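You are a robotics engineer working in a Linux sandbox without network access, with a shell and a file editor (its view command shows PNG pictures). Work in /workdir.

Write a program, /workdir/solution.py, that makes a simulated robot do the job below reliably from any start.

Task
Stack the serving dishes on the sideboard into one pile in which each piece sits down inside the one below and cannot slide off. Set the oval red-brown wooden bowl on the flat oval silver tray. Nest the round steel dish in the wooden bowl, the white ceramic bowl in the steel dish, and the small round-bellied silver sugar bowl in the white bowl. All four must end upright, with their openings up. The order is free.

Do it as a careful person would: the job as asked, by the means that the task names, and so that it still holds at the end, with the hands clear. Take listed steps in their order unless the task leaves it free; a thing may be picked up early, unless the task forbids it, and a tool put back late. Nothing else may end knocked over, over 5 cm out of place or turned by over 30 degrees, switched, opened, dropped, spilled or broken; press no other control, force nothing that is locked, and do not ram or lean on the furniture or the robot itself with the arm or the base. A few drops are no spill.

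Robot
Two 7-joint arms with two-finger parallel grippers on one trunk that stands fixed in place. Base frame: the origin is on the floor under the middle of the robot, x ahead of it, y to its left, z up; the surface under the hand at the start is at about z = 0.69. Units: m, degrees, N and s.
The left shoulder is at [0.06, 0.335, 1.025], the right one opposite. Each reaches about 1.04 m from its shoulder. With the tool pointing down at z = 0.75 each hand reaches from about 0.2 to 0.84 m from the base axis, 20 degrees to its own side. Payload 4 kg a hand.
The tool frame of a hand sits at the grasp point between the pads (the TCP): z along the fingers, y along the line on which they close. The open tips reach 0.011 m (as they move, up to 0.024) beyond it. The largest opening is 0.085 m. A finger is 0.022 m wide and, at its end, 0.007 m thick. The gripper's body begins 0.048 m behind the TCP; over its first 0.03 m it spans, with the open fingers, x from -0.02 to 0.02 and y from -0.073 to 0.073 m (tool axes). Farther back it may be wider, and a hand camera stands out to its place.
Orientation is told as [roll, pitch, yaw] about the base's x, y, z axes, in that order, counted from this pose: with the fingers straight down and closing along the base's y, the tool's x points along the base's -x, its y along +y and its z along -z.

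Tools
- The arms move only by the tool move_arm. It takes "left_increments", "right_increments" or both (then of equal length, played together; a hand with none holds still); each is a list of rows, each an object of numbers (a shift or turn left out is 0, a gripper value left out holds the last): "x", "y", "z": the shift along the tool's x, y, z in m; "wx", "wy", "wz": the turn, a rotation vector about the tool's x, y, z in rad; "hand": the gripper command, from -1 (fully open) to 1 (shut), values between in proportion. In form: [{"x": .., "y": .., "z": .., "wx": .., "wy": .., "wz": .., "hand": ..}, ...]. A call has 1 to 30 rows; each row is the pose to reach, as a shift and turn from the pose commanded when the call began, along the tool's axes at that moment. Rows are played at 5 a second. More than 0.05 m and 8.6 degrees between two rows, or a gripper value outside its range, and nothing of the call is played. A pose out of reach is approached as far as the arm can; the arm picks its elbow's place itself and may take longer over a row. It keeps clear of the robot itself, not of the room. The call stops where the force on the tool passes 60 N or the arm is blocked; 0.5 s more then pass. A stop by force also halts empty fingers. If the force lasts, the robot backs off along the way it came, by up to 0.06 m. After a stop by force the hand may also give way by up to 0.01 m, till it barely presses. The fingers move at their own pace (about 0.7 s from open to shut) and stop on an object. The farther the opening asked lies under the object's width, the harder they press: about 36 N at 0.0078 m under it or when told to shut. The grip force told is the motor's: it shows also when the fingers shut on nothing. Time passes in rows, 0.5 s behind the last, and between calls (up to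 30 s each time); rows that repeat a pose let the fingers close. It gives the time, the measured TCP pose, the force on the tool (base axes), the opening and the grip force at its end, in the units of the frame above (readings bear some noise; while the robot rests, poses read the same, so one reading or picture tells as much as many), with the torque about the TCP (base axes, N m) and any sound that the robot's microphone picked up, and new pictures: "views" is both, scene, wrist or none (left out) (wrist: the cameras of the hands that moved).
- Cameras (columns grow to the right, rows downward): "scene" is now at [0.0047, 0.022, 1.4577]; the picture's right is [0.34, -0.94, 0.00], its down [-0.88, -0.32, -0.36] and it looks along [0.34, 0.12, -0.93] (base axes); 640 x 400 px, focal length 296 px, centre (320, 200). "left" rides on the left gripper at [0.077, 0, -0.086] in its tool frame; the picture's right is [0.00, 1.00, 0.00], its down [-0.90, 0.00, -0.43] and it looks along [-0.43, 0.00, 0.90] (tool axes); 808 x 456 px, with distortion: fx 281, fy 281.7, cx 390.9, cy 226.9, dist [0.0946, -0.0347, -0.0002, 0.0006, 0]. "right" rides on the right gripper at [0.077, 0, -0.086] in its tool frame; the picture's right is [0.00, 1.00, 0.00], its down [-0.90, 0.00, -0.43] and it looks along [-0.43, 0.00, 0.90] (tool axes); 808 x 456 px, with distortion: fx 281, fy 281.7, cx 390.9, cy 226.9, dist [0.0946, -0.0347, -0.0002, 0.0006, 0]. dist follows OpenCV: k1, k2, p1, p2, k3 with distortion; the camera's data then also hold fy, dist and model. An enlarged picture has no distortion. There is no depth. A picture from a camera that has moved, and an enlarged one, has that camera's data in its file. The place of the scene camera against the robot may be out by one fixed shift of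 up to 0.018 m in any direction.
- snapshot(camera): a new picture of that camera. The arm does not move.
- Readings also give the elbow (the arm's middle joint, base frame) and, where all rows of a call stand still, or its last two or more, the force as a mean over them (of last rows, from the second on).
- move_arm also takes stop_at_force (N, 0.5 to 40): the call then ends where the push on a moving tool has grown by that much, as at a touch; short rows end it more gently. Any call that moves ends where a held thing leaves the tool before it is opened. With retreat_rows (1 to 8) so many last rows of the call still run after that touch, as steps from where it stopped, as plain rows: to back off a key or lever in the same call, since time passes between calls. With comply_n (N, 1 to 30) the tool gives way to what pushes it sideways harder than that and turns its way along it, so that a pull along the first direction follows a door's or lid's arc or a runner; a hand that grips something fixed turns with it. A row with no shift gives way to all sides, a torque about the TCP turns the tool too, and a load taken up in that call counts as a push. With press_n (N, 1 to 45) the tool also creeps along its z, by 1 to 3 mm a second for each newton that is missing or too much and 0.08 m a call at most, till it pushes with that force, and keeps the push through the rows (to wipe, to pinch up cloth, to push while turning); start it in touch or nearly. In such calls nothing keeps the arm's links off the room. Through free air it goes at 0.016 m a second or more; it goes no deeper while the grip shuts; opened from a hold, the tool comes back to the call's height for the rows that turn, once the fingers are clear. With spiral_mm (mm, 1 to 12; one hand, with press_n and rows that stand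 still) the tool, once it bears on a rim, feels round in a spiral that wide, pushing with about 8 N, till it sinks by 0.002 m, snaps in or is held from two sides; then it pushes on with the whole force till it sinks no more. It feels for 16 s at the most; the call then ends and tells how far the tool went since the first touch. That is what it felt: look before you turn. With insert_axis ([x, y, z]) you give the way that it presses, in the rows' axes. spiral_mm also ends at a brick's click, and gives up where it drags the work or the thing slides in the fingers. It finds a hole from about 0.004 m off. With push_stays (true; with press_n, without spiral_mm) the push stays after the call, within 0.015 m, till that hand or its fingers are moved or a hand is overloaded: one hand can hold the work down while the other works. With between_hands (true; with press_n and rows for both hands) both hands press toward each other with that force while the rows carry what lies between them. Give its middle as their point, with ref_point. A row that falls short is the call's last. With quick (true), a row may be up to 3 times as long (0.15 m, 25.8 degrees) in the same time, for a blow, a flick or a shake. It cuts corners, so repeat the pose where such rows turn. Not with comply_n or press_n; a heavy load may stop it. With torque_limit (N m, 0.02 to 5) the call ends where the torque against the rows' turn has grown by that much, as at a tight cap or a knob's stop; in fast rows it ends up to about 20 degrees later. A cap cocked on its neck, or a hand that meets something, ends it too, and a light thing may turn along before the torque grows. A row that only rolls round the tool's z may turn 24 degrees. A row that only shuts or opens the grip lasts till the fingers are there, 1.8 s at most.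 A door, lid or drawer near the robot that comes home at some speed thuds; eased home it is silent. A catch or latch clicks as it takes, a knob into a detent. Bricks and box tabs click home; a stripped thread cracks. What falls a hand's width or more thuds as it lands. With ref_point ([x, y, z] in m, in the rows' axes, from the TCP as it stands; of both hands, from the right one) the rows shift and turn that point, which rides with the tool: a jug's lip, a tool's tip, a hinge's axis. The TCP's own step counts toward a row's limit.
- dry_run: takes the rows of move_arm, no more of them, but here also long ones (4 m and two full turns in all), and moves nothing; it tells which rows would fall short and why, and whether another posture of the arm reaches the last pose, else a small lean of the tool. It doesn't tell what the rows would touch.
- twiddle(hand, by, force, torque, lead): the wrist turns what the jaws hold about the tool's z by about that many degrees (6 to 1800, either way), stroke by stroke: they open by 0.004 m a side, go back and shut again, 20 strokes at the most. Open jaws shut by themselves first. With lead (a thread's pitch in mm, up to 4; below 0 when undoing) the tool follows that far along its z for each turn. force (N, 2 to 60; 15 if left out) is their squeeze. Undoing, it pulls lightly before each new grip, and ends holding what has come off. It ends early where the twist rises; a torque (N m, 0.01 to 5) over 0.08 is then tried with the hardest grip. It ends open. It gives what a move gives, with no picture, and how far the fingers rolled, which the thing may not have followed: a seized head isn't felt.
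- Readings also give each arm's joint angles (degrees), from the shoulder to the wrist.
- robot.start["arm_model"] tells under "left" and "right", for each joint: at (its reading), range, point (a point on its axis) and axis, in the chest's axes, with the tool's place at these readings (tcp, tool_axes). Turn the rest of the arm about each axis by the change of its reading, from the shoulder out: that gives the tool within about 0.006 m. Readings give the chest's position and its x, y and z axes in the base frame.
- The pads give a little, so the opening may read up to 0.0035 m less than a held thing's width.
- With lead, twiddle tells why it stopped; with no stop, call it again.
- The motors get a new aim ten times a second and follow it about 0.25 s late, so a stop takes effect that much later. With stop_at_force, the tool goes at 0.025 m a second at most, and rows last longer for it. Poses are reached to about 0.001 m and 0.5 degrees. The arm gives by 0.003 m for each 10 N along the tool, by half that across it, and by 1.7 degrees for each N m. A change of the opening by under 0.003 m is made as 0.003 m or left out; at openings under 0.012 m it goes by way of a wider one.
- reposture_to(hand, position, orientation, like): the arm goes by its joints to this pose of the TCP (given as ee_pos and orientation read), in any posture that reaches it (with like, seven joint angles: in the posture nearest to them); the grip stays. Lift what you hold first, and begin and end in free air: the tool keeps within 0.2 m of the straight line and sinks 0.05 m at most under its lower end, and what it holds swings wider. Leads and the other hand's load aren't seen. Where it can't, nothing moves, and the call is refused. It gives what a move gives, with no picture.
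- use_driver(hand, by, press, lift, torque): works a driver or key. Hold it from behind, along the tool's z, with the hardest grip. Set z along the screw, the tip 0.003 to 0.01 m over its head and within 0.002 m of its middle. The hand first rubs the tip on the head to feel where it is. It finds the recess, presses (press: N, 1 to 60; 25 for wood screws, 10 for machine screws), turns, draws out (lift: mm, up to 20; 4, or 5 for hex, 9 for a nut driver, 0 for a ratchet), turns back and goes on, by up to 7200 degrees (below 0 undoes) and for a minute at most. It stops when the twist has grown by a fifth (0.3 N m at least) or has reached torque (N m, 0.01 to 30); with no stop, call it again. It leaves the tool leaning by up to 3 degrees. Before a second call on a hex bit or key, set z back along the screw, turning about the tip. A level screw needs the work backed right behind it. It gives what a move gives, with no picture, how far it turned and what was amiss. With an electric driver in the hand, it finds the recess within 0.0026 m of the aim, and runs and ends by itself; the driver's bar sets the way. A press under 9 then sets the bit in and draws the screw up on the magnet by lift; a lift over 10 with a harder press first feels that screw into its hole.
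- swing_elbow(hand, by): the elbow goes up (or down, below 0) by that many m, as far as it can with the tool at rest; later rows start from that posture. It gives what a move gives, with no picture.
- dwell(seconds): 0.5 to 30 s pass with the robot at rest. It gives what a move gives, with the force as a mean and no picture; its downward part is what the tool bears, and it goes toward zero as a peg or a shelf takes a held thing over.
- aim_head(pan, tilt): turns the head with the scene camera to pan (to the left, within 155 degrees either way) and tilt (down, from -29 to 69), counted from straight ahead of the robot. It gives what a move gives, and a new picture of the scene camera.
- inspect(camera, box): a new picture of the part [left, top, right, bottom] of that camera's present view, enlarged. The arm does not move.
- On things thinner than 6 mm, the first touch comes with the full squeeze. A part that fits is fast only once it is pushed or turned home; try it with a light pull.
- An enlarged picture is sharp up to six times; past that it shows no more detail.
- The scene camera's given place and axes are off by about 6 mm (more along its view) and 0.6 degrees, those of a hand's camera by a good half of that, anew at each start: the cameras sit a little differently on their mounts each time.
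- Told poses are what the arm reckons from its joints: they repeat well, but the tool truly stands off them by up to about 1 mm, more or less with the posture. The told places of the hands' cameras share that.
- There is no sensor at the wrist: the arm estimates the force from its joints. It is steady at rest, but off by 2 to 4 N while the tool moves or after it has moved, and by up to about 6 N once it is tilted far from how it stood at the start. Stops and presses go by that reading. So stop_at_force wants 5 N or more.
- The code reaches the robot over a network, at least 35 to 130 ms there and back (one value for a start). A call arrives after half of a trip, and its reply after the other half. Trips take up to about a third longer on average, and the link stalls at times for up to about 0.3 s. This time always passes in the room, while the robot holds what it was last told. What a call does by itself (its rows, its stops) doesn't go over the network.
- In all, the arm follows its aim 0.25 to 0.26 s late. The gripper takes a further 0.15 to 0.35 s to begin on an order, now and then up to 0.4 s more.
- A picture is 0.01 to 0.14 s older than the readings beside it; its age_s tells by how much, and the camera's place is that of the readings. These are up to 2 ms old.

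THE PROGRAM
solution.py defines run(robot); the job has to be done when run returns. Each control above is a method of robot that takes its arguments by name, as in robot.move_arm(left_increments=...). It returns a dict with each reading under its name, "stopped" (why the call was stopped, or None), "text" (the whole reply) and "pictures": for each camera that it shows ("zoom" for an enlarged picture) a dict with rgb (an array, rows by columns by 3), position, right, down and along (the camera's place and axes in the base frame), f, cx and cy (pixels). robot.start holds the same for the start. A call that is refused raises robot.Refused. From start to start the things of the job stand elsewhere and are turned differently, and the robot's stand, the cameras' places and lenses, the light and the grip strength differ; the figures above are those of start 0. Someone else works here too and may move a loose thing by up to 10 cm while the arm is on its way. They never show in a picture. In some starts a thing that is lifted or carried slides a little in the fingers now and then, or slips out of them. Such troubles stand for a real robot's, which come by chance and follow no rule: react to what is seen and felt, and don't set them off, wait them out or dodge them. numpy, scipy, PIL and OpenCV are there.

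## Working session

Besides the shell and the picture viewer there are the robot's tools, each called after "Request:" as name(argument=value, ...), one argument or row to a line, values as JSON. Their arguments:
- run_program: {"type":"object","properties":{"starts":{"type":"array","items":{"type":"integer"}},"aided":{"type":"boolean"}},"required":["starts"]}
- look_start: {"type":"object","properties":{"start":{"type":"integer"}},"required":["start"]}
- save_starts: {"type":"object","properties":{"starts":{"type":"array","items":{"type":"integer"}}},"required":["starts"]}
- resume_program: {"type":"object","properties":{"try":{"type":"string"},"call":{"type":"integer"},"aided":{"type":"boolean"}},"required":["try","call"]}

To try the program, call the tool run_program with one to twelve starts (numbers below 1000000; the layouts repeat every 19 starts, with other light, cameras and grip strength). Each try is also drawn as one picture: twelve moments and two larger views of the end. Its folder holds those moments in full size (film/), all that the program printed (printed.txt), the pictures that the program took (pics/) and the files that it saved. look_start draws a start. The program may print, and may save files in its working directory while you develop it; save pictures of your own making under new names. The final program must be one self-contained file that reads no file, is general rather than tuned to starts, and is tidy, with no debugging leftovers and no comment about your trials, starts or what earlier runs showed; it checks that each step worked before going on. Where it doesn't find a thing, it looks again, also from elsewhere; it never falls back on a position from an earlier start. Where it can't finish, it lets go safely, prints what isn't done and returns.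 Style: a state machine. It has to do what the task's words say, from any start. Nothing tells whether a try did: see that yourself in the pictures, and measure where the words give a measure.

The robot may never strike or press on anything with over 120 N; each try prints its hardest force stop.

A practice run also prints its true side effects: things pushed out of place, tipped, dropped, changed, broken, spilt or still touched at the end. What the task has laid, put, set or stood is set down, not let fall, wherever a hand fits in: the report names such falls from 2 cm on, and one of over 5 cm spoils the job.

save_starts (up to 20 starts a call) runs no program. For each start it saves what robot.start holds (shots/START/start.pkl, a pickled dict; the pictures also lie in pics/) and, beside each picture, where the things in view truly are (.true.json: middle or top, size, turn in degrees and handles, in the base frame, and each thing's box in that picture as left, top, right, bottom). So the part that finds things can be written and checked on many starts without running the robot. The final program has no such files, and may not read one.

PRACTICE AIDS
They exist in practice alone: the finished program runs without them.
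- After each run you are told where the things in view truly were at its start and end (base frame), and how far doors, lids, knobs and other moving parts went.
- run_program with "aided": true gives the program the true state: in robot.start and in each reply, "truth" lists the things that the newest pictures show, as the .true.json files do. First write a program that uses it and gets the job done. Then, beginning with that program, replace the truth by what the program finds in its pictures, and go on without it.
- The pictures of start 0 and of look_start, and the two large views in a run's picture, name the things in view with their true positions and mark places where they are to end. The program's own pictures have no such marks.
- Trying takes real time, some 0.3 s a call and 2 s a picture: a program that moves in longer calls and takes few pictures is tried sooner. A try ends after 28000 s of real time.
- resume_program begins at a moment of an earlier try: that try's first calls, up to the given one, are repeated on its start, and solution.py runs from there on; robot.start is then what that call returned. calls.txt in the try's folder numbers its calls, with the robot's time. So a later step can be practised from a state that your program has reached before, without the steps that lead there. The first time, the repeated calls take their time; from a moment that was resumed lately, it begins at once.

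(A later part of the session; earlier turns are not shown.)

Request:
run_program(
  starts=[19,37,26],
  aided=true,
)

```text
start 19: the program ran to its end; ended at 268 s after 137 calls; force stops 0; side effects: none; picture: runs/010_start19/film.png
truly, at the start (base frame, m): wooden bowl middle [0.444, 0.001, 0.719], turned -98.0 degrees; silver tray middle [0.431, 0.326, 0.695], turned -92.0 degrees; steel parts dish middle [0.375, -0.277, 0.711], turned -81.0 degrees; wooden bowl top [0.444, 0.001, 0.698], turned -98.0 degrees; water bowl middle [0.622, -0.306, 0.719], turned 88.0 degrees; parts dish top [0.375, -0.277, 0.704], turned -81.0 degrees; silver sugar bowl middle [0.415, 0.549, 0.729], turned -150.0 degrees; water bowl top [0.622, -0.306, 0.695], turned 88.0 degrees; sealed napkin carton middle [0.588, 0.235, 0.764], turned -87.0 degrees; napkin stand middle [0.588, 0.24, 0.767], turned -87.0 degrees; pepper shaker middle [0.602, -0.181, 0.734], turned -90.0 degrees; top left small parts cabinet drawer middle [0.609, -0.525, 0.938], slid to 0.0 (shut 0.0, open 0.125); salt shaker middle [0.614, -0.131, 0.734], turned -90.0 degrees; second left small parts cabinet drawer middle [0.609, -0.525, 0.865], slid to 0.0 (shut 0.0, open 0.125); candle lantern middle [0.65, 0.003, 0.792], turned -86.0 degrees; pillar candle middle [0.65, 0.003, 0.751], turned -90.0 degrees
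truly, at the end (base frame, m): wooden bowl middle [0.43, 0.326, 0.722], turned -92.0 degrees; silver tray middle [0.431, 0.326, 0.695], turned -92.0 degrees; steel parts dish middle [0.43, 0.327, 0.738], turned -83.0 degrees; wooden bowl top [0.43, 0.326, 0.701], turned -92.0 degrees; water bowl middle [0.43, 0.325, 0.763], turned 77.0 degrees; parts dish top [0.43, 0.327, 0.731], turned -83.0 degrees; silver sugar bowl middle [0.429, 0.322, 0.777], turned -153.0 degrees; water bowl top [0.43, 0.325, 0.739], turned 77.0 degrees; top left small parts cabinet drawer middle [0.609, -0.525, 0.938], slid to 0.0 (shut 0.0, open 0.125); moth sticker middle [0.365, 0.145, 0.691], its own corners [[0.36, 0.191, 0.69], [0.32, 0.133, 0.69], [0.369, 0.099, 0.69], [0.409, 0.156, 0.69]], 100% lying open; sealed napkin carton middle [0.588, 0.235, 0.764], turned -87.0 degrees; second left small parts cabinet drawer middle [0.609, -0.525, 0.865], slid to 0.0 (shut 0.0, open 0.125); loudspeaker middle [0.599, 0.514, 0.825], turned -93.0 degrees
truly, parts that move: top left small parts cabinet drawer slides from 0 (shut) to 125 (open) mm: 0 at the start, 0 to 0 on the way, 0 at the end; second left small parts cabinet drawer slides from 0 (shut) to 125 (open) mm: 0 at the start, 0 to 0 on the way, 0 at the end; top second small parts cabinet drawer slides from 0 (shut) to 125 (open) mm: 0 at the start, 0 to 0 on the way, 0 at the end; third left small parts cabinet drawer slides from 0 (shut) to 125 (open) mm: 0 at the start, 0 to 0 on the way, 0 at the end; speaker volume knob turns from 0 (shut) to 270 (open) degrees: 0 at the start, 0 to 0 on the way, 0 at the end; second second small parts cabinet drawer slides from 0 (shut) to 125 (open) mm: 0 at the start, 0 to 0 on the way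, 0 at the end; top third small parts cabinet drawer slides from 0 (shut) to 125 (open) mm: 0 at the start, 0 to 0 on the way, 0 at the end; second third small parts cabinet drawer slides from 0 (shut) to 125 (open) mm: 0 at the start, 0 to 0 on the way, 0 at the end
The pile is complete.

start 37: the program ran to its end; ended at 292 s after 148 calls; force stops 0; side effects: sugar bowl tipped; picture: runs/010_start37/film.png
truly, at the start (base frame, m): wooden bowl middle [0.394, -0.099, 0.719], turned -98.0 degrees; silver tray middle [0.348, 0.284, 0.695], turned -94.0 degrees; steel parts dish middle [0.37, -0.37, 0.711], turned -90.0 degrees; wooden bowl top [0.394, -0.099, 0.698], turned -98.0 degrees; water bowl middle [0.407, -0.555, 0.719], turned 162.0 degrees; parts dish top [0.37, -0.37, 0.704], turned -90.0 degrees; silver sugar bowl middle [0.327, 0.579, 0.729], turned 29.0 degrees; water bowl top [0.407, -0.555, 0.695], turned 162.0 degrees; top left small parts cabinet drawer middle [0.559, -0.625, 0.938], slid to 0.0 (shut 0.0, open 0.125); second left small parts cabinet drawer middle [0.559, -0.625, 0.865], slid to 0.0 (shut 0.0, open 0.125); moth sticker middle [0.315, 0.045, 0.691], its own corners [[0.31, 0.091, 0.69], [0.27, 0.033, 0.69], [0.319, -0.001, 0.69], [0.359, 0.056, 0.69]], 100% lying open; sealed napkin carton middle [0.538, 0.135, 0.764], turned -87.0 degrees; top second small parts cabinet drawer middle [0.559, -0.722, 0.938], slid to 0.0 (shut 0.0, open 0.125); third left small parts cabinet drawer middle [0.559, -0.625, 0.792], slid to 0.0 (shut 0.0, open 0.125); napkin stand middle [0.538, 0.14, 0.767], turned -87.0 degrees; candle lantern middle [0.6, -0.097, 0.792], turned -86.0 degrees
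truly, at the end (base frame, m): wooden bowl middle [0.346, 0.284, 0.722], turned -95.0 degrees; silver tray middle [0.348, 0.284, 0.695], turned -94.0 degrees; steel parts dish middle [0.347, 0.289, 0.738], turned -134.0 degrees; wooden bowl top [0.346, 0.284, 0.701], turned -95.0 degrees; water bowl middle [0.347, 0.288, 0.764], turned 36.0 degrees; parts dish top [0.347, 0.29, 0.731], turned -134.0 degrees; silver sugar bowl middle [0.359, 0.277, 0.774], turned 17.0 degrees; water bowl top [0.347, 0.289, 0.74], turned 36.0 degrees; loudspeaker middle [0.549, 0.414, 0.825], turned -93.0 degrees; speaker volume knob middle [0.456, 0.449, 0.736], turned to 0.0 degrees (shut 0.0, open 270.0); sealed napkin carton middle [0.538, 0.135, 0.764], turned -87.0 degrees; pepper shaker middle [0.552, -0.281, 0.734], turned -90.0 degrees; top left small parts cabinet drawer middle [0.559, -0.625, 0.938], slid to 0.0 (shut 0.0, open 0.125); salt shaker middle [0.564, -0.231, 0.734], turned -90.0 degrees
truly, parts that move: top left small parts cabinet drawer slides from 0 (shut) to 125 (open) mm: 0 at the start, 0 to 0 on the way, 0 at the end; second left small parts cabinet drawer slides from 0 (shut) to 125 (open) mm: 0 at the start, 0 to 0 on the way, 0 at the end; top second small parts cabinet drawer slides from 0 (shut) to 125 (open) mm: 0 at the start, 0 to 0 on the way, 0 at the end; third left small parts cabinet drawer slides from 0 (shut) to 125 (open) mm: 0 at the start, 0 to 0 on the way, 0 at the end; second second small parts cabinet drawer slides from 0 (shut) to 125 (open) mm: 0 at the start, 0 to 0 on the way, 0 at the end; bottom left small parts cabinet drawer slides from 0 (shut) to 125 (open) mm: 0 at the start, 0 to 0 on the way, 0 at the end; speaker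 volume knob turns from 0 (shut) to 270 (open) degrees: 0 at the start, 0 to 0 on the way, 0 at the end; top third small parts cabinet drawer slides from 0 (shut) to 125 (open) mm: 0 at the start, 0 to 0 on the way, 0 at the end
The pile is complete.

start 26: the program ran to its end; ended at 885 s after 446 calls; force stops 0; side effects: none; picture: runs/010_start26/film.png
truly, at the start (base frame, m): wooden bowl middle [0.314, -0.202, 0.719], turned 66.0 degrees; silver tray middle [0.331, 0.176, 0.695], turned -92.0 degrees; steel parts dish middle [0.32, -0.543, 0.711], turned 34.0 degrees; wooden bowl top [0.314, -0.202, 0.698], turned 66.0 degrees; water bowl middle [0.561, -0.543, 0.719], turned 78.0 degrees; parts dish top [0.32, -0.543, 0.704], turned 34.0 degrees; silver sugar bowl middle [0.349, 0.534, 0.729], turned -77.0 degrees; water bowl top [0.561, -0.543, 0.695], turned 78.0 degrees; top left small parts cabinet drawer middle [0.509, -0.675, 0.938], slid to 0.0 (shut 0.0, open 0.125); second left small parts cabinet drawer middle [0.509, -0.675, 0.865], slid to 0.0 (shut 0.0, open 0.125); top second small parts cabinet drawer middle [0.509, -0.772, 0.938], slid to 0.0 (shut 0.0, open 0.125); third left small parts cabinet drawer middle [0.509, -0.675, 0.792], slid to 0.0 (shut 0.0, open 0.125); second second small parts cabinet drawer middle [0.509, -0.772, 0.865], slid to 0.0 (shut 0.0, open 0.125); candle lantern middle [0.55, -0.147, 0.792], turned -86.0 degrees; pillar candle middle [0.55, -0.147, 0.751], turned -90.0 degrees; sealed napkin carton middle [0.488, 0.085, 0.764], turned -87.0 degrees
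truly, at the end (base frame, m): wooden bowl middle [0.336, 0.178, 0.722], turned 83.0 degrees; silver tray middle [0.331, 0.176, 0.695], turned -92.0 degrees; steel parts dish middle [0.336, 0.178, 0.737], turned -77.0 degrees; wooden bowl top [0.336, 0.178, 0.701], turned 83.0 degrees; water bowl middle [0.336, 0.174, 0.762], turned 70.0 degrees; parts dish top [0.336, 0.179, 0.73], turned -77.0 degrees; silver sugar bowl middle [0.284, 0.481, 0.729], turned -79.0 degrees; water bowl top [0.335, 0.176, 0.738], turned 70.0 degrees; loudspeaker middle [0.502, 0.365, 0.825], turned -92.0 degrees; speaker volume knob middle [0.408, 0.399, 0.736], turned to 0.0 degrees (shut 0.0, open 270.0); pepper shaker middle [0.502, -0.331, 0.734], turned -90.0 degrees; salt shaker middle [0.514, -0.281, 0.734], turned -90.0 degrees; sealed napkin carton middle [0.488, 0.085, 0.764], turned -87.0 degrees; candle lantern middle [0.55, -0.147, 0.792], turned -86.0 degrees; pillar candle middle [0.55, -0.147, 0.751], turned -90.0 degrees; top left small parts cabinet drawer middle [0.509, -0.675, 0.938], slid to 0.0 (shut 0.0, open 0.125)
truly, parts that move: top left small parts cabinet drawer slides from 0 (shut) to 125 (open) mm: 0 at the start, 0 to 0 on the way, 0 at the end; second left small parts cabinet drawer slides from 0 (shut) to 125 (open) mm: 0 at the start, 0 to 0 on the way, 0 at the end; top second small parts cabinet drawer slides from 0 (shut) to 125 (open) mm: 0 at the start, 0 to 0 on the way, 0 at the end; third left small parts cabinet drawer slides from 0 (shut) to 125 (open) mm: 0 at the start, 0 to 0 on the way, 0 at the end; second second small parts cabinet drawer slides from 0 (shut) to 125 (open) mm: 0 at the start, 0 to 0 on the way, 0 at the end; top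 third small parts cabinet drawer slides from 0 (shut) to 125 (open) mm: 0 at the start, 0 to 0 on the way, 0 at the end; third second small parts cabinet drawer slides from 0 (shut) to 125 (open) mm: 0 at the start, 0 to 0 on the way, 0 at the end; speaker volume knob turns from 0 (shut) to 270 (open) degrees: 0 at the start, 0 to 0 on the way, 0 at the end
The fingers met something at the wooden bowl.
The white bowl can't be carried on.
The white bowl can't be carried on.
The white bowl has to go to a free spot first.
Not found: white bowl, steel dish, wooden bowl
The white bowl has to go to a free spot first.
The steel dish doesn't sit right.
The steel dish isn't between the fingers.
The steel dish doesn't sit right.
The fingers met something at the steel dish.
The sugar bowl isn't between the fingers.
Not found: sugar bowl
Not done: the sugar bowl doesn't sit in the white bowl.
```

```bash
cd /workdir; ls runs; wc -l src/*; cat runs/010_start37/trace.txt | cut -c1-220
```

```text
002_start0
003_start0
004_start0
005_start19
005_start20
005_start21
005_start22
005_start26
005_start27
005_start28
005_start30
005_start31
005_start32
005_start36
005_start37
006_start19
006_start26
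006_start30
006_start37
007_start19
008_start19
008_start37
009_start19
009_start26
009_start30
009_start37
010_start19
010_start26
010_start37
  150 src/p1_base.py
  301 src/p2_see.py
  177 src/p3_map.py
   65 src/p4_arms.py
  406 src/p5_job.py
 1099 total
 24  56s SWEEP  sugar 1.22/4.3 0.61/5.3 0.57/5.7 e0,1,-1 y1 | white 1.58/4.7 0.74/5.6 0.32/2.2 e-2,0,0 | steel 1.56/5.6 0.56/6.3 0.60/3.6 e-2,0,0 | wood 1.32/6.6 0.68/6.7 1.29/6.7 e0,-1,0 y-0 | tray 1.49/6.1 0.73/3.7 0.5
 26  83s CHOOSE right wood->tray side -166->-162 yaw -88->-84
 31  94s REACH  1.66/0.7 e0,-2,0 y-1 | 1.58/0.6 e1,0,0 y-0
 33  97s GRIP   w0.0064 Fz-2
 36 102s CARRY  HELD 1.32,1.33,1.38/1.2 e2,-4,-2 t1/1 y-6 lean-19 pitch1 deep16 | tray 1.75/1.0 e0,-1,1
 39 106s CARRY  HELD 1.30,1.36,1.36/1.2 e1,-3,-4 t1/1 y-6 lean-18 pitch-0 deep14 | tray 1.58/1.1 e0,-1,1
 41 106s CARRY  HELD 1.41,1.45,1.47/1.2 e2,0,-3 t1/1 y0 lean-19 pitch-1 deep16 | tray 1.40/0.6 e0,-1,1
 42 111s LOWER  w0.0064 Fz1
 51 125s SURVEY sugar 1.30/2.0 e-1,1,-1 y1 | white 1.66/1.0 e-2,0,0 | steel 1.35/2.1 e-1,0,0 | wood 1.32/3.2 e0,0,0 y0 | tray c1.04 e0,-1,1
 53 130s CHOOSE right steel->wood side -45->-95 yaw -135->-185
 58 140s REACH  1.48/0.9 e-2,1,0 | 1.33/0.8 e-2,0,0
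 60 143s GRIP   w0.0040 Fz-4
 63 148s CARRY  HELD 1.20,1.21,1.19/1.3 e0,0,0 t7/8 lean-20 pitch-0 deep19 | wood 1.37/1.0 e1,1,0 y1
 66 153s CARRY  HELD 1.07,1.09,1.09/1.5 e-1,1,1 t1/1 lean-21 pitch-0 deep21 | wood 1.36/1.0 e1,1,0 y1
 69 157s CARRY  HELD 1.26,1.28,1.26/1.5 e-1,-1,-1 t2/2 lean-20 pitch-2 deep19 | wood 1.21/1.5 e1,-5,0 y1
 71 157s CARRY  HELD 1.28,1.31,1.32/1.5 e-1,-2,0 lean-20 pitch-2 deep20 | wood 1.22/0.9 e-1,2,0 y-1
 72 163s LOWER  w0.0033 Fz3
 81 176s SURVEY sugar 1.05/3.0 1.07/3.0 1.07/3.0 1.07/3.0 0.45/3.4 e-1,1,-1 y1 | white 1.65/1.0 e-2,-1,0 | steel 1.42/3.3 e0,-1,-1 t0/1 | wood c0.96 e-1,2,0 y-1 | tray c0.91 e0,-1,1
 83 183s CHOOSE right white->steel side 45->-80 yaw -45->-170
 88 196s REACH  1.57/0.9 e-1,0,0 | 1.53/0.8 e-1,0,0
 90 199s GRIP   w0.0029 Fz-4
 93 205s CARRY  HELD 1.34,1.34,1.40/0.8 e-2,-1,-1 t6/6 lean-13 pitch1 deep17 | steel 1.64/1.0 e1,-1,-1 t0/1
 96 210s CARRY  HELD 1.50,1.51,1.51/1.4 e-1,0,0 t1/0 lean-14 pitch1 deep19 | steel 1.64/1.0 e0,-1,-1 t0/1
 99 214s CARRY  HELD 1.49,1.48,1.48/1.5 e-1,0,-1 t0/1 lean-14 pitch1 deep19 | steel 1.49/1.3 e0,-1,-1 t0/1
101 214s CARRY  HELD 1.56,1.56,1.56/1.5 e-2,-1,-1 lean-14 pitch0 deep18 | steel 1.41/0.8 e0,-1,-1 t0/1
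102 218s LOWER  !!@102  row 15 (right hand): the force on the tool changed by as much as | w0.0029 Fz2
111 232s SURVEY sugar 1.18/2.7 e1,0,-1 y1 | white 1.28/3.3 e0,-1,-4 t0/1 | steel  e-1,-2,0 t0/2 | wood c0.89 e-1,1,0 y-1 | tray c0.89 e0,-1,1
113 236s CHOOSE left sugar->white side 180->175 yaw 90->85
118 247s REACH  1.40/0.9 e0,1,-1 y1 | 1.15/0.7 e0,0,-1 y1
120 250s GRIP   w0.0092 Fz-1
123 254s CARRY  HELD 0.76,0.81,0.70/1.0 e-3,4,-3 t7/1 y1 lean6 pitch3 deep18 | white 1.32/1.0 e-1,6,-4 t0/1
126 258s CARRY  HELD 0.98,1.06,1.03/1.0 e-1,0,2 t4/6 y0 lean9 pitch1 deep22 | white 1.24/1.2 e-1,5,-4 t0/1
129 261s CARRY  HELD 0.79,0.81,0.85/1.2 e-1,4,-5 t32/2 y-1 lean1 pitch31 deep21 | white 1.24/1.4 e0,-1,-4 t0/1
132 264s CARRY  HELD 0.77,0.83,0.95/1.2 e2,7,-5 t21/33 y2 lean0 pitch53 deep22 | white 1.26/1.2 e0,-1,-4 t0/1
135 269s CARRY  HELD 0.79,0.98,1.01/1.2 e5,1,-10 t17/53 y8 lean10 pitch65 deep14 | white 1.12/1.0 0.87/0.8 0.72/0.8 0.54/1.1 1.11/1.0 e0,-1,-4 t0/1
137 269s CARRY  HELD 0.79,0.88,1.05/1.1 e1,8,0 t5/65 y13 lean6 pitch62 deep24 | white 1.17/1.0 e1,1,-4 t0/1
139 278s LOWER  w0.0092 Fz2
148 291s SURVEY sugar 0.69/3.3 0.53/3.5 0.50/3.0 0.46/3.4 0.69/3.3 e-4,13,1 t0/58 y8 | white c1.02 e1,1,-4 t0/2 | steel  e-1,-2,0 t0/3 | wood c0.90 e-1,1,0 y-1 | tray c0.94 e0,-1,1
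148 291s CHOOSE >>> The pile is complete.
```

```bash
cd /workdir; cat src/p1_base.py src/p3_map.py src/p4_arms.py
```

```text
"""Stack the serving dishes: tray, wooden bowl, steel dish, white bowl, sugar bowl.

The hand cameras find each dish by fitting its rim to the pictures. A state machine then
builds the pile from the bottom up, one dish at a time, and checks every step.
"""
from dataclasses import dataclass, replace
from enum import Enum, auto
from itertools import combinations, product

import cv2
import numpy as np
from scipy.spatial.transform import Rotation

TABLE = 0.69
UP = np.array([0.0, 0.0, 1.0])
TOOL_DOWN = np.diag([-1.0, 1.0, -1.0])
SIDE = {"left": 1.0, "right": -1.0}
FULL_OPENING, ENTRY_OPENING, EXIT_OPENING = 0.085, 0.036, 0.022
TIP = 0.024  # shut fingertips beyond the TCP
WRIST = 0.31  # middle of the wrist behind the TCP


# ---------------------------------------------------------------- dishes and poses

@dataclass(frozen=True)
class Dish:
    name: str
    colour: str
    a: float  # outer half axes of the rim
    b: float
    height: float
    profile: tuple  # how far the outside stands out from the rim, at even steps down to the foot, in mm
    line: tuple  # a second line that shows inside: how far in from the rim and how far under it
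    seat: float = 0.0  # height of the rim over the rim of the dish below, when nested
    lean: float = 0.0  # outward lean of fingers that pinch the wall, in degrees
    depth: float = 0.0  # how far the fingertips go below the rim
    handles: tuple = ()  # where handles end on the x axis
    squareness: float = 2.0  # exponent of the rim's outline

    @property
    def oval(self):
        return self.a != self.b

    @property
    def span(self):
        return max([self.a, *self.handles])

    def rim(self, grow=0.0, count=48):
        points = ring(1, 1, 0, count)
        points /= np.linalg.norm(points, self.squareness, axis=1, keepdims=True)
        return points * (self.a + grow, self.b + grow, 0)

    def rings(self, count):
        """The outside of the dish as rings from the rim down."""
        depths = np.linspace(0, self.height, len(self.profile))
        return np.array([self.rim(grow / 1000, count) - depth * UP for grow, depth in zip(self.profile, depths)])


TRAY = Dish("silver tray", "metal", 0.138, 0.0683, 0.011, (0, -6), (0.001, 0.001), squareness=2.7)
WOOD = Dish("wooden bowl", "red", 0.117, 0.0775, 0.058, (0, -1, -5, -10, -14, -21, -33), (0.004, 0.002),
            seat=0.050, lean=18, depth=0.020, handles=(0.143, -0.143))
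STEEL = Dish("steel dish", "metal", 0.0755, 0.0755, 0.042, (0, -3, -5, -7, -9, -11, -14), (0.0125, 0.029),
             seat=0.008, lean=13, depth=0.022)
WHITE = Dish("white bowl", "white", 0.0783, 0.0783, 0.059, (0, -0.5, -3, -6, -9, -15, -33), (0.003, 0.001),
             seat=0.031, lean=8, depth=0.019)
SUGAR = Dish("sugar bowl", "metal", 0.0365, 0.0365, 0.077, (0, 2, 7, 8, 3, -3, -11), (0.003, 0.009),
             seat=0.024, lean=-12, depth=0.019, handles=(0.067,))
PILE = (TRAY, WOOD, STEEL, WHITE, SUGAR)
NEXT = dict(zip(PILE, PILE[1:]))


@dataclass(frozen=True)
class Pose:
    """A place and three axes. For a dish: the middle of its rim, with z out of the opening."""
    p: np.ndarray
    R: np.ndarray

    def __matmul__(self, other):
        return Pose(self.p + self.R @ other.p, self.R @ other.R)

    def inverse(self):
        return Pose(-self.R.T @ self.p, self.R.T)

    def shifted(self, by):
        return Pose(self.p + by, self.R)

    def place(self, points):
        return points @ self.R.T + self.p

    @property
    def yaw(self):
        return np.degrees(np.arctan2(self.R[1, 0], self.R[0, 0]))

    @property
    def tilt(self):
        return np.degrees(np.arccos(np.clip(self.R[2, 2], -1, 1)))


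def other(hand):
    return "left" if hand == "right" else "right"


def turn(axes, degrees):
    return Rotation.from_euler(axes, degrees, degrees=True).as_matrix()


def wrapped(degrees, period=360):
    return (degrees + period / 2) % period - period / 2


def between(first, last, share):
    change = Rotation.from_matrix(last.R @ first.R.T).as_rotvec()
    return Pose(first.p + share * (last.p - first.p), Rotation.from_rotvec(share * change).as_matrix() @ first.R)


def apart(first, last):
    """Distance (m) and angle (degrees) between two poses."""
    return np.linalg.norm(last.p - first.p), np.degrees(Rotation.from_matrix(last.R @ first.R.T).magnitude())


def aside(first, last):
    """Distance between two poses as seen from above."""
    return np.linalg.norm((last.p - first.p)[:2])


def level(p, yaw=0.0):
    return Pose(np.asarray(p, float), turn("z", yaw))


def ring(a, b, z=0.0, count=48):
    t = np.linspace(0, 2 * np.pi, count, endpoint=False)
    return np.c_[a * np.cos(t), b * np.sin(t), np.full(count, z)]


def outward(outline):
    """Unit normals of a level, closed outline."""
    normals = np.cross(np.roll(outline, -1, 0) - np.roll(outline, 1, 0), UP)
    return normals / np.linalg.norm(normals, axis=1, keepdims=True)


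def body(dish, count=24):
    """Points on the outside of a dish, in its own frame."""
    return dish.rings(count)[::min(3, len(dish.profile) - 1)].reshape(-1, 3)


def handles(dish):
    """Points on a dish's flat tabs or on its loop of a handle."""
    ys, zs = ((-0.018, 0, 0.018), (-0.004,)) if dish.oval else ((0,), (-0.015, -0.035))
    return np.array([[x, y, z] for end in dish.handles for x in np.linspace(end, 0.85 * end, 3)
                     for y in ys for z in zs]).reshape(-1, 3)


# ---------------------------------------------------------------- what is in the way

CELL = 0.005
CORNER = np.array([0.0, -1.0])
GRID = np.mgrid[0:0.9:CELL, -1.0:1.0:CELL].transpose(1, 2, 0)
LEVELS = np.arange(0, 0.33, 0.01)


def cells(points):
    index = np.rint((points[..., :2] - CORNER) / CELL).astype(int)
    return np.clip(index[..., 0], 0, GRID.shape[0] - 1), np.clip(index[..., 1], 0, GRID.shape[1] - 1)


def distance_to(mask):
    return cv2.distanceTransform((~mask).astype(np.uint8), cv2.DIST_L2, 5).clip(0, 1000) * CELL


def footprint(dish, pose):
    mask = np.zeros(GRID.shape[:2], np.uint8)
    cv2.fillConvexPoly(mask, cv2.convexHull(np.stack(cells(pose.place(body(dish)))[::-1], 1).astype(np.int32)), 1)
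    for point in np.transpose(cells(pose.place(handles(dish)))):
        cv2.circle(mask, (int(point[1]), int(point[0])), 1, 1, -1)
    return mask > 0


def top_of(dish, pose):
    return pose.place(dish.rim())[:, 2].max() - TABLE


def carve(heights, views, poses):
    """Lower the bounds on the clutter's height: where a camera sees bare wood, the air before it is free."""
    for view in views:
        wooden = view.colours["table"] * view.clear > 0.5
        if not wooden.any():
            continue
        bright = view.log[..., 1] > np.median(view.log[wooden, 1]) - 0.45
        bare = cv2.erode((wooden & bright).astype(np.float32), np.ones((5, 5), np.uint8))
        for height in LEVELS:
            free = sample(bare, view.project(np.dstack([GRID, np.full(heights.shape, TABLE + height)]))) > 0.5
            heights[free] = np.minimum(heights[free], height)
    for dish, pose in poses.items():
        distance = distance_to(footprint(dish, pose))
        heights[(distance == 0) | (distance < 0.04) & (heights < top_of(dish, pose) + 0.025)] = 0
    heights[(heights < 0.055) | (GRID[..., 0] < min(pose.p[0] for pose in poses.values()))] = 0


class Room:
    """The clutter and the dishes that stay put, as obstacles."""

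    MARGIN = 0.022

    def __init__(self, clutter, poses):
        self.heights = walls = cv2.morphologyEx(clutter, cv2.MORPH_CLOSE, np.ones((27, 27), np.uint8))
        self.carry_floor = np.full(clutter.shape, TABLE + 0.022)
        for dish, pose in poses.items():
            mask, top = footprint(dish, pose), top_of(dish, pose)
            self.heights = np.maximum(self.heights, mask * top)
            walls = np.maximum(walls, (mask & (distance_to(~mask) <= 2 * CELL)) * top)
            ramp_up = TABLE + top + 0.018 - np.maximum(distance_to(mask) - 0.03, 0)
            self.carry_floor = np.maximum(self.carry_floor, ramp_up)
        self.gaps = np.array([distance_to(walls > height) - distance_to(walls <= height) for height in LEVELS])

    def crowding(self, points):
        """How badly each set of points cuts into the margin round the obstacles."""
        layer = np.clip((points[..., 2] - TABLE - 0.004) // LEVELS[1], 0, len(LEVELS) - 1).astype(int)
        return (np.maximum(1 - self.gaps[(layer, *cells(points))] / self.MARGIN, 0) ** 2).sum(-1)

    def shortfall(self, points):
        """How far each set of points has to rise to pass well over everything near it."""
        roof = cv2.dilate(self.heights.astype(np.float32), np.ones((11, 11), np.uint8))
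        return np.maximum(TABLE + roof[cells(points)] + 0.025 - points[..., 2], 0).max(-1)

    def free_spot(self, dish, near, front, span):
        """A roomy place for a dish close to a point, behind x = front and within span along y, or None."""
        room = np.minimum(distance_to(self.heights > 0) - dish.span, 0.05)
        cost = np.linalg.norm(GRID - near[:2], axis=2) - 8 * room
        cost[(room < 0) | (GRID[..., 0] < front) | (GRID[..., 1] < span[0]) | (GRID[..., 1] > span[1])] = np.inf
        best = np.unravel_index(cost.argmin(), cost.shape)
        return np.r_[GRID[best], TABLE + dish.height] if np.isfinite(cost[best]) else None


# ---------------------------------------------------------------- planning

def hand_points(opening):
    """Points on the outside of a hand with its camera and wrist, in the tool frame."""
    half = opening / 2
    return np.vstack([box((-0.011, 0.011), (-half - 0.007, 0, half + 0.007), (TIP,)),
                      box((-0.015, 0.015), (-half - 0.025, half + 0.025), (-0.025,)),
                      box((-0.02, 0.02), (-0.073, 0.073), (-0.052,)),
                      box((0.06, 0.1), (-0.03, 0.03), (-0.07,)),
                      ring(0.045, 0.045, -0.085, 8), ring(0.055, 0.055, -0.18, 8), ring(0.055, 0.055, -0.3, 8)])


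def grasps(dish):
    """Tool poses in the dish's frame that pinch its wall, each with a cost for how the weight twists it."""
    wall = dish.rim(-0.002, 24)
    for point, normal in zip(wall, outward(wall)):
        if all(point[0] * np.sign(end) < 0.55 * dish.a for end in dish.handles):
            for flip in (0, 180):
                R = turn("zxz", (flip, -dish.lean, np.degrees(np.arctan2(-normal[0], normal[1])))) @ TOOL_DOWN
                yield Pose(point + R[:, 2] * (dish.depth - TIP), R), 50 * abs(np.cross(point, normal)[2])


def backed(tool, by):
    return tool.shifted(-by * tool.R[:, 2])


def shoulder(hand):
    return np.array([0.06, SIDE[hand] * 0.335, 1.025])


def wrist_twist(hand, tool):
    """The tool's yaw as the middle of the wrist's range and the twist away from that, in degrees."""
    out = tool.p - shoulder(hand)
    middle = 0.85 * np.degrees(np.arctan2(out[1], out[0])) + SIDE[hand] * 127
    return middle, wrapped(Pose(tool.p, tool.R @ TOOL_DOWN).yaw - middle)


def swing(hand, first, last):
    """The turn about the vertical from one tool pose to another, the way round that the wrist allows."""
    return sum(wrist_twist(hand, last)) - sum(wrist_twist(hand, first))


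def stretch(hand, wrists):
    """Cost of places of the wrist that are far from its shoulder or close to either shoulder."""
    own, far = (np.linalg.norm(wrists - shoulder(each), axis=-1) for each in (hand, other(hand)))
    return 6 * np.maximum(np.max([(own - 0.65) / 0.085, (0.34 - own) / 0.1, (0.24 - far) / 0.11], 0), 0) ** 3


def strain(hand, tool):
    """Cost of a pose that lies near the limits of the arm."""
    return stretch(hand, backed(tool, WRIST).p) + (max(abs(wrist_twist(hand, tool)[1]) - 110, 0) / 30) ** 2


def flight(hand, start, goal, room, opening):
    """Waypoints for an empty hand: up as far as needed, across, and straight down."""
    angle = swing(hand, start, goal)
    unswung = Pose(goal.p, turn("z", -angle) @ goal.R)
    shares = np.linspace(0, 1, 16)
    poses = [Pose(pose.p, turn("z", share * angle) @ pose.R) for share in shares
             for pose in [between(start, unswung, share)]]
    points = hand_points(opening)
    needed = np.array([pose.p[2] for pose in poses]) + room.shortfall(np.array([pose.place(points) for pose in poses]))
    heights = (needed - 0.04 * np.maximum(abs(np.subtract.outer(range(16), range(16))) - 1, 0)).max(1)
    heights = np.minimum(heights, max(needed.max(), start.p[2], goal.p[2]))
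    return [pose.shifted((height - pose.p[2]) * UP) for pose, height in zip(poses, heights)] + [goal]


def haul(hand, dish, start, target, held, room, front):
    """Cost and tool waypoints of a low, level carry round the clutter, ending above the target."""
    grip = held.inverse()
    angle = swing(hand, start @ grip, target @ grip)
    yaw = target.yaw - angle
    legs = [(0, 1, 6), (1, 2, 22), (2, 3, 5)]
    shares = np.concatenate([np.linspace(first, last, count, endpoint=False) for first, last, count in legs] + [[3]])
    frames = [level(np.zeros(3), yaw + angle * np.clip(share - 1, 0, 1)) for share in shares]
    shape = np.vstack([dish.rim(0, 20), handles(dish), body(dish, 12)[12:], grip.place(hand_points(0.01))])
    shapes = np.array([frame.place(shape) for frame in frames])

    def detours(radii):
        return [np.zeros(3)] + [point for radius in radii for point in ring(radius, radius, 0, 8)]

    corners = np.array([[start.p, start.p + out, target.p + back, target.p]
                        for out, back in product(detours((0.04, 0.09, 0.15, 0.22)), detours((0.05,)))])
    blend = np.maximum(1 - abs(shares[:, None] - np.arange(4)), 0)
    paths = blend @ corners
    foot = room.carry_floor[cells(paths[:, :, None] + shapes[:, :20 + len(handles(dish))])].max(2)
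    paths[..., 2] = foot + dish.height
    steps = np.linalg.norm(np.diff(paths, axis=1), axis=2) + 0.1 * np.radians(abs(angle)) * np.diff(np.clip(shares, 1, 2))
    over_edge = np.maximum(front - paths[..., 0], 0) / 0.03
    burden = 1 + 12 * room.crowding(paths[:, :, None] + shapes) + 10 * (foot - TABLE) + over_edge ** 2
    wrists = paths + [frame.place(backed(grip, WRIST).p) for frame in frames]
    costs = (steps * (burden[:, 1:] + burden[:, :-1]) / 2).sum(1) + stretch(hand, wrists[:, 1:-1]).max(1)
    best = costs.argmin()
    return costs[best], [frame.shifted(p) @ grip for frame, p in zip(frames, paths[best])]


# ---------------------------------------------------------------- moving

def paced(start, waypoints, step):
    """Rows along the waypoints that start and end softly and lie at most step apart."""
    poses = [start, *waypoints]
    efforts = [max(distance / step, angle / min(8.0, 250 * step), 1e-6) for distance, angle in map(apart, poses, waypoints)]
    marks = np.r_[0, np.cumsum(efforts)]
    count = int(np.ceil(marks[-1] * np.pi / 2))
    places = np.interp(marks[-1] * (1 - np.cos(np.pi * np.arange(1, count + 1) / count)) / 2, marks, range(len(poses)))
    return [between(poses[i], poses[i + 1], place - i) for place in places for i in [min(int(place), len(poses) - 2)]]


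class Arms:
    """Moves the hands through poses in the base frame and keeps the newest readings."""

    def __init__(self, robot):
        self.robot = robot
        self.readings = dict(robot.start)

    def call(self, control, **arguments):
        reply = getattr(self.robot, control)(**arguments)
        self.readings.update(reply)
        return reply

    def tool(self, hand):
        return Pose(np.array(self.readings[hand + "_ee_pos"], float),
                    turn("xyz", self.readings[hand + "_orientation"]) @ TOOL_DOWN)

    def opening(self, hand):
        return self.readings[hand + "_grip_width"]

    def holding(self, hand):
        return 0.001 < self.opening(hand) < 0.016 and self.readings[hand + "_grip_force"] > 8

    def rows(self, hand, poses):
        back, before, rows = self.tool(hand).inverse(), np.zeros(3), []
        for pose in poses:
            step = back @ pose
            spin = Rotation.from_matrix(step.R).as_rotvec()
            long_way = spin * (1 - 2 * np.pi / max(np.linalg.norm(spin), 1e-9))
            before = min(spin, long_way, key=lambda option: np.linalg.norm(option - before))
            rows.append(dict(zip(("x", "y", "z", "wx", "wy", "wz"), map(float, [*step.p, *before]))))
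        return {hand + "_increments": rows}

    def move(self, hand, waypoints, step=0.045, guard=None):
        """Go through the waypoints. True if the last one was reached without a stop."""
        poses = paced(self.tool(hand), waypoints, step)
        options = {"stop_at_force": guard} if guard else {}
        for first in range(0, len(poses), 30):
            part = poses[first:first + 30]
            reply = self.call("move_arm", **self.rows(hand, part), **options)
            distance, angle = apart(self.tool(hand), part[-1])
            if reply["stopped"] or distance > 0.006 or angle > 3:
                return False
        return True

    def can_reach(self, hand, waypoints):
        chosen = [waypoints[i] for i in np.unique(np.linspace(0, len(waypoints) - 1, 30).round().astype(int))]
        return "short" not in self.robot.dry_run(**self.rows(hand, chosen))["text"]

    def grip(self, hand, opening):
        order = float(np.clip(1 - 2 * opening / FULL_OPENING, -1, 1))
        self.call("move_arm", **{hand + "_increments": [{"hand": order}] * 3})
```

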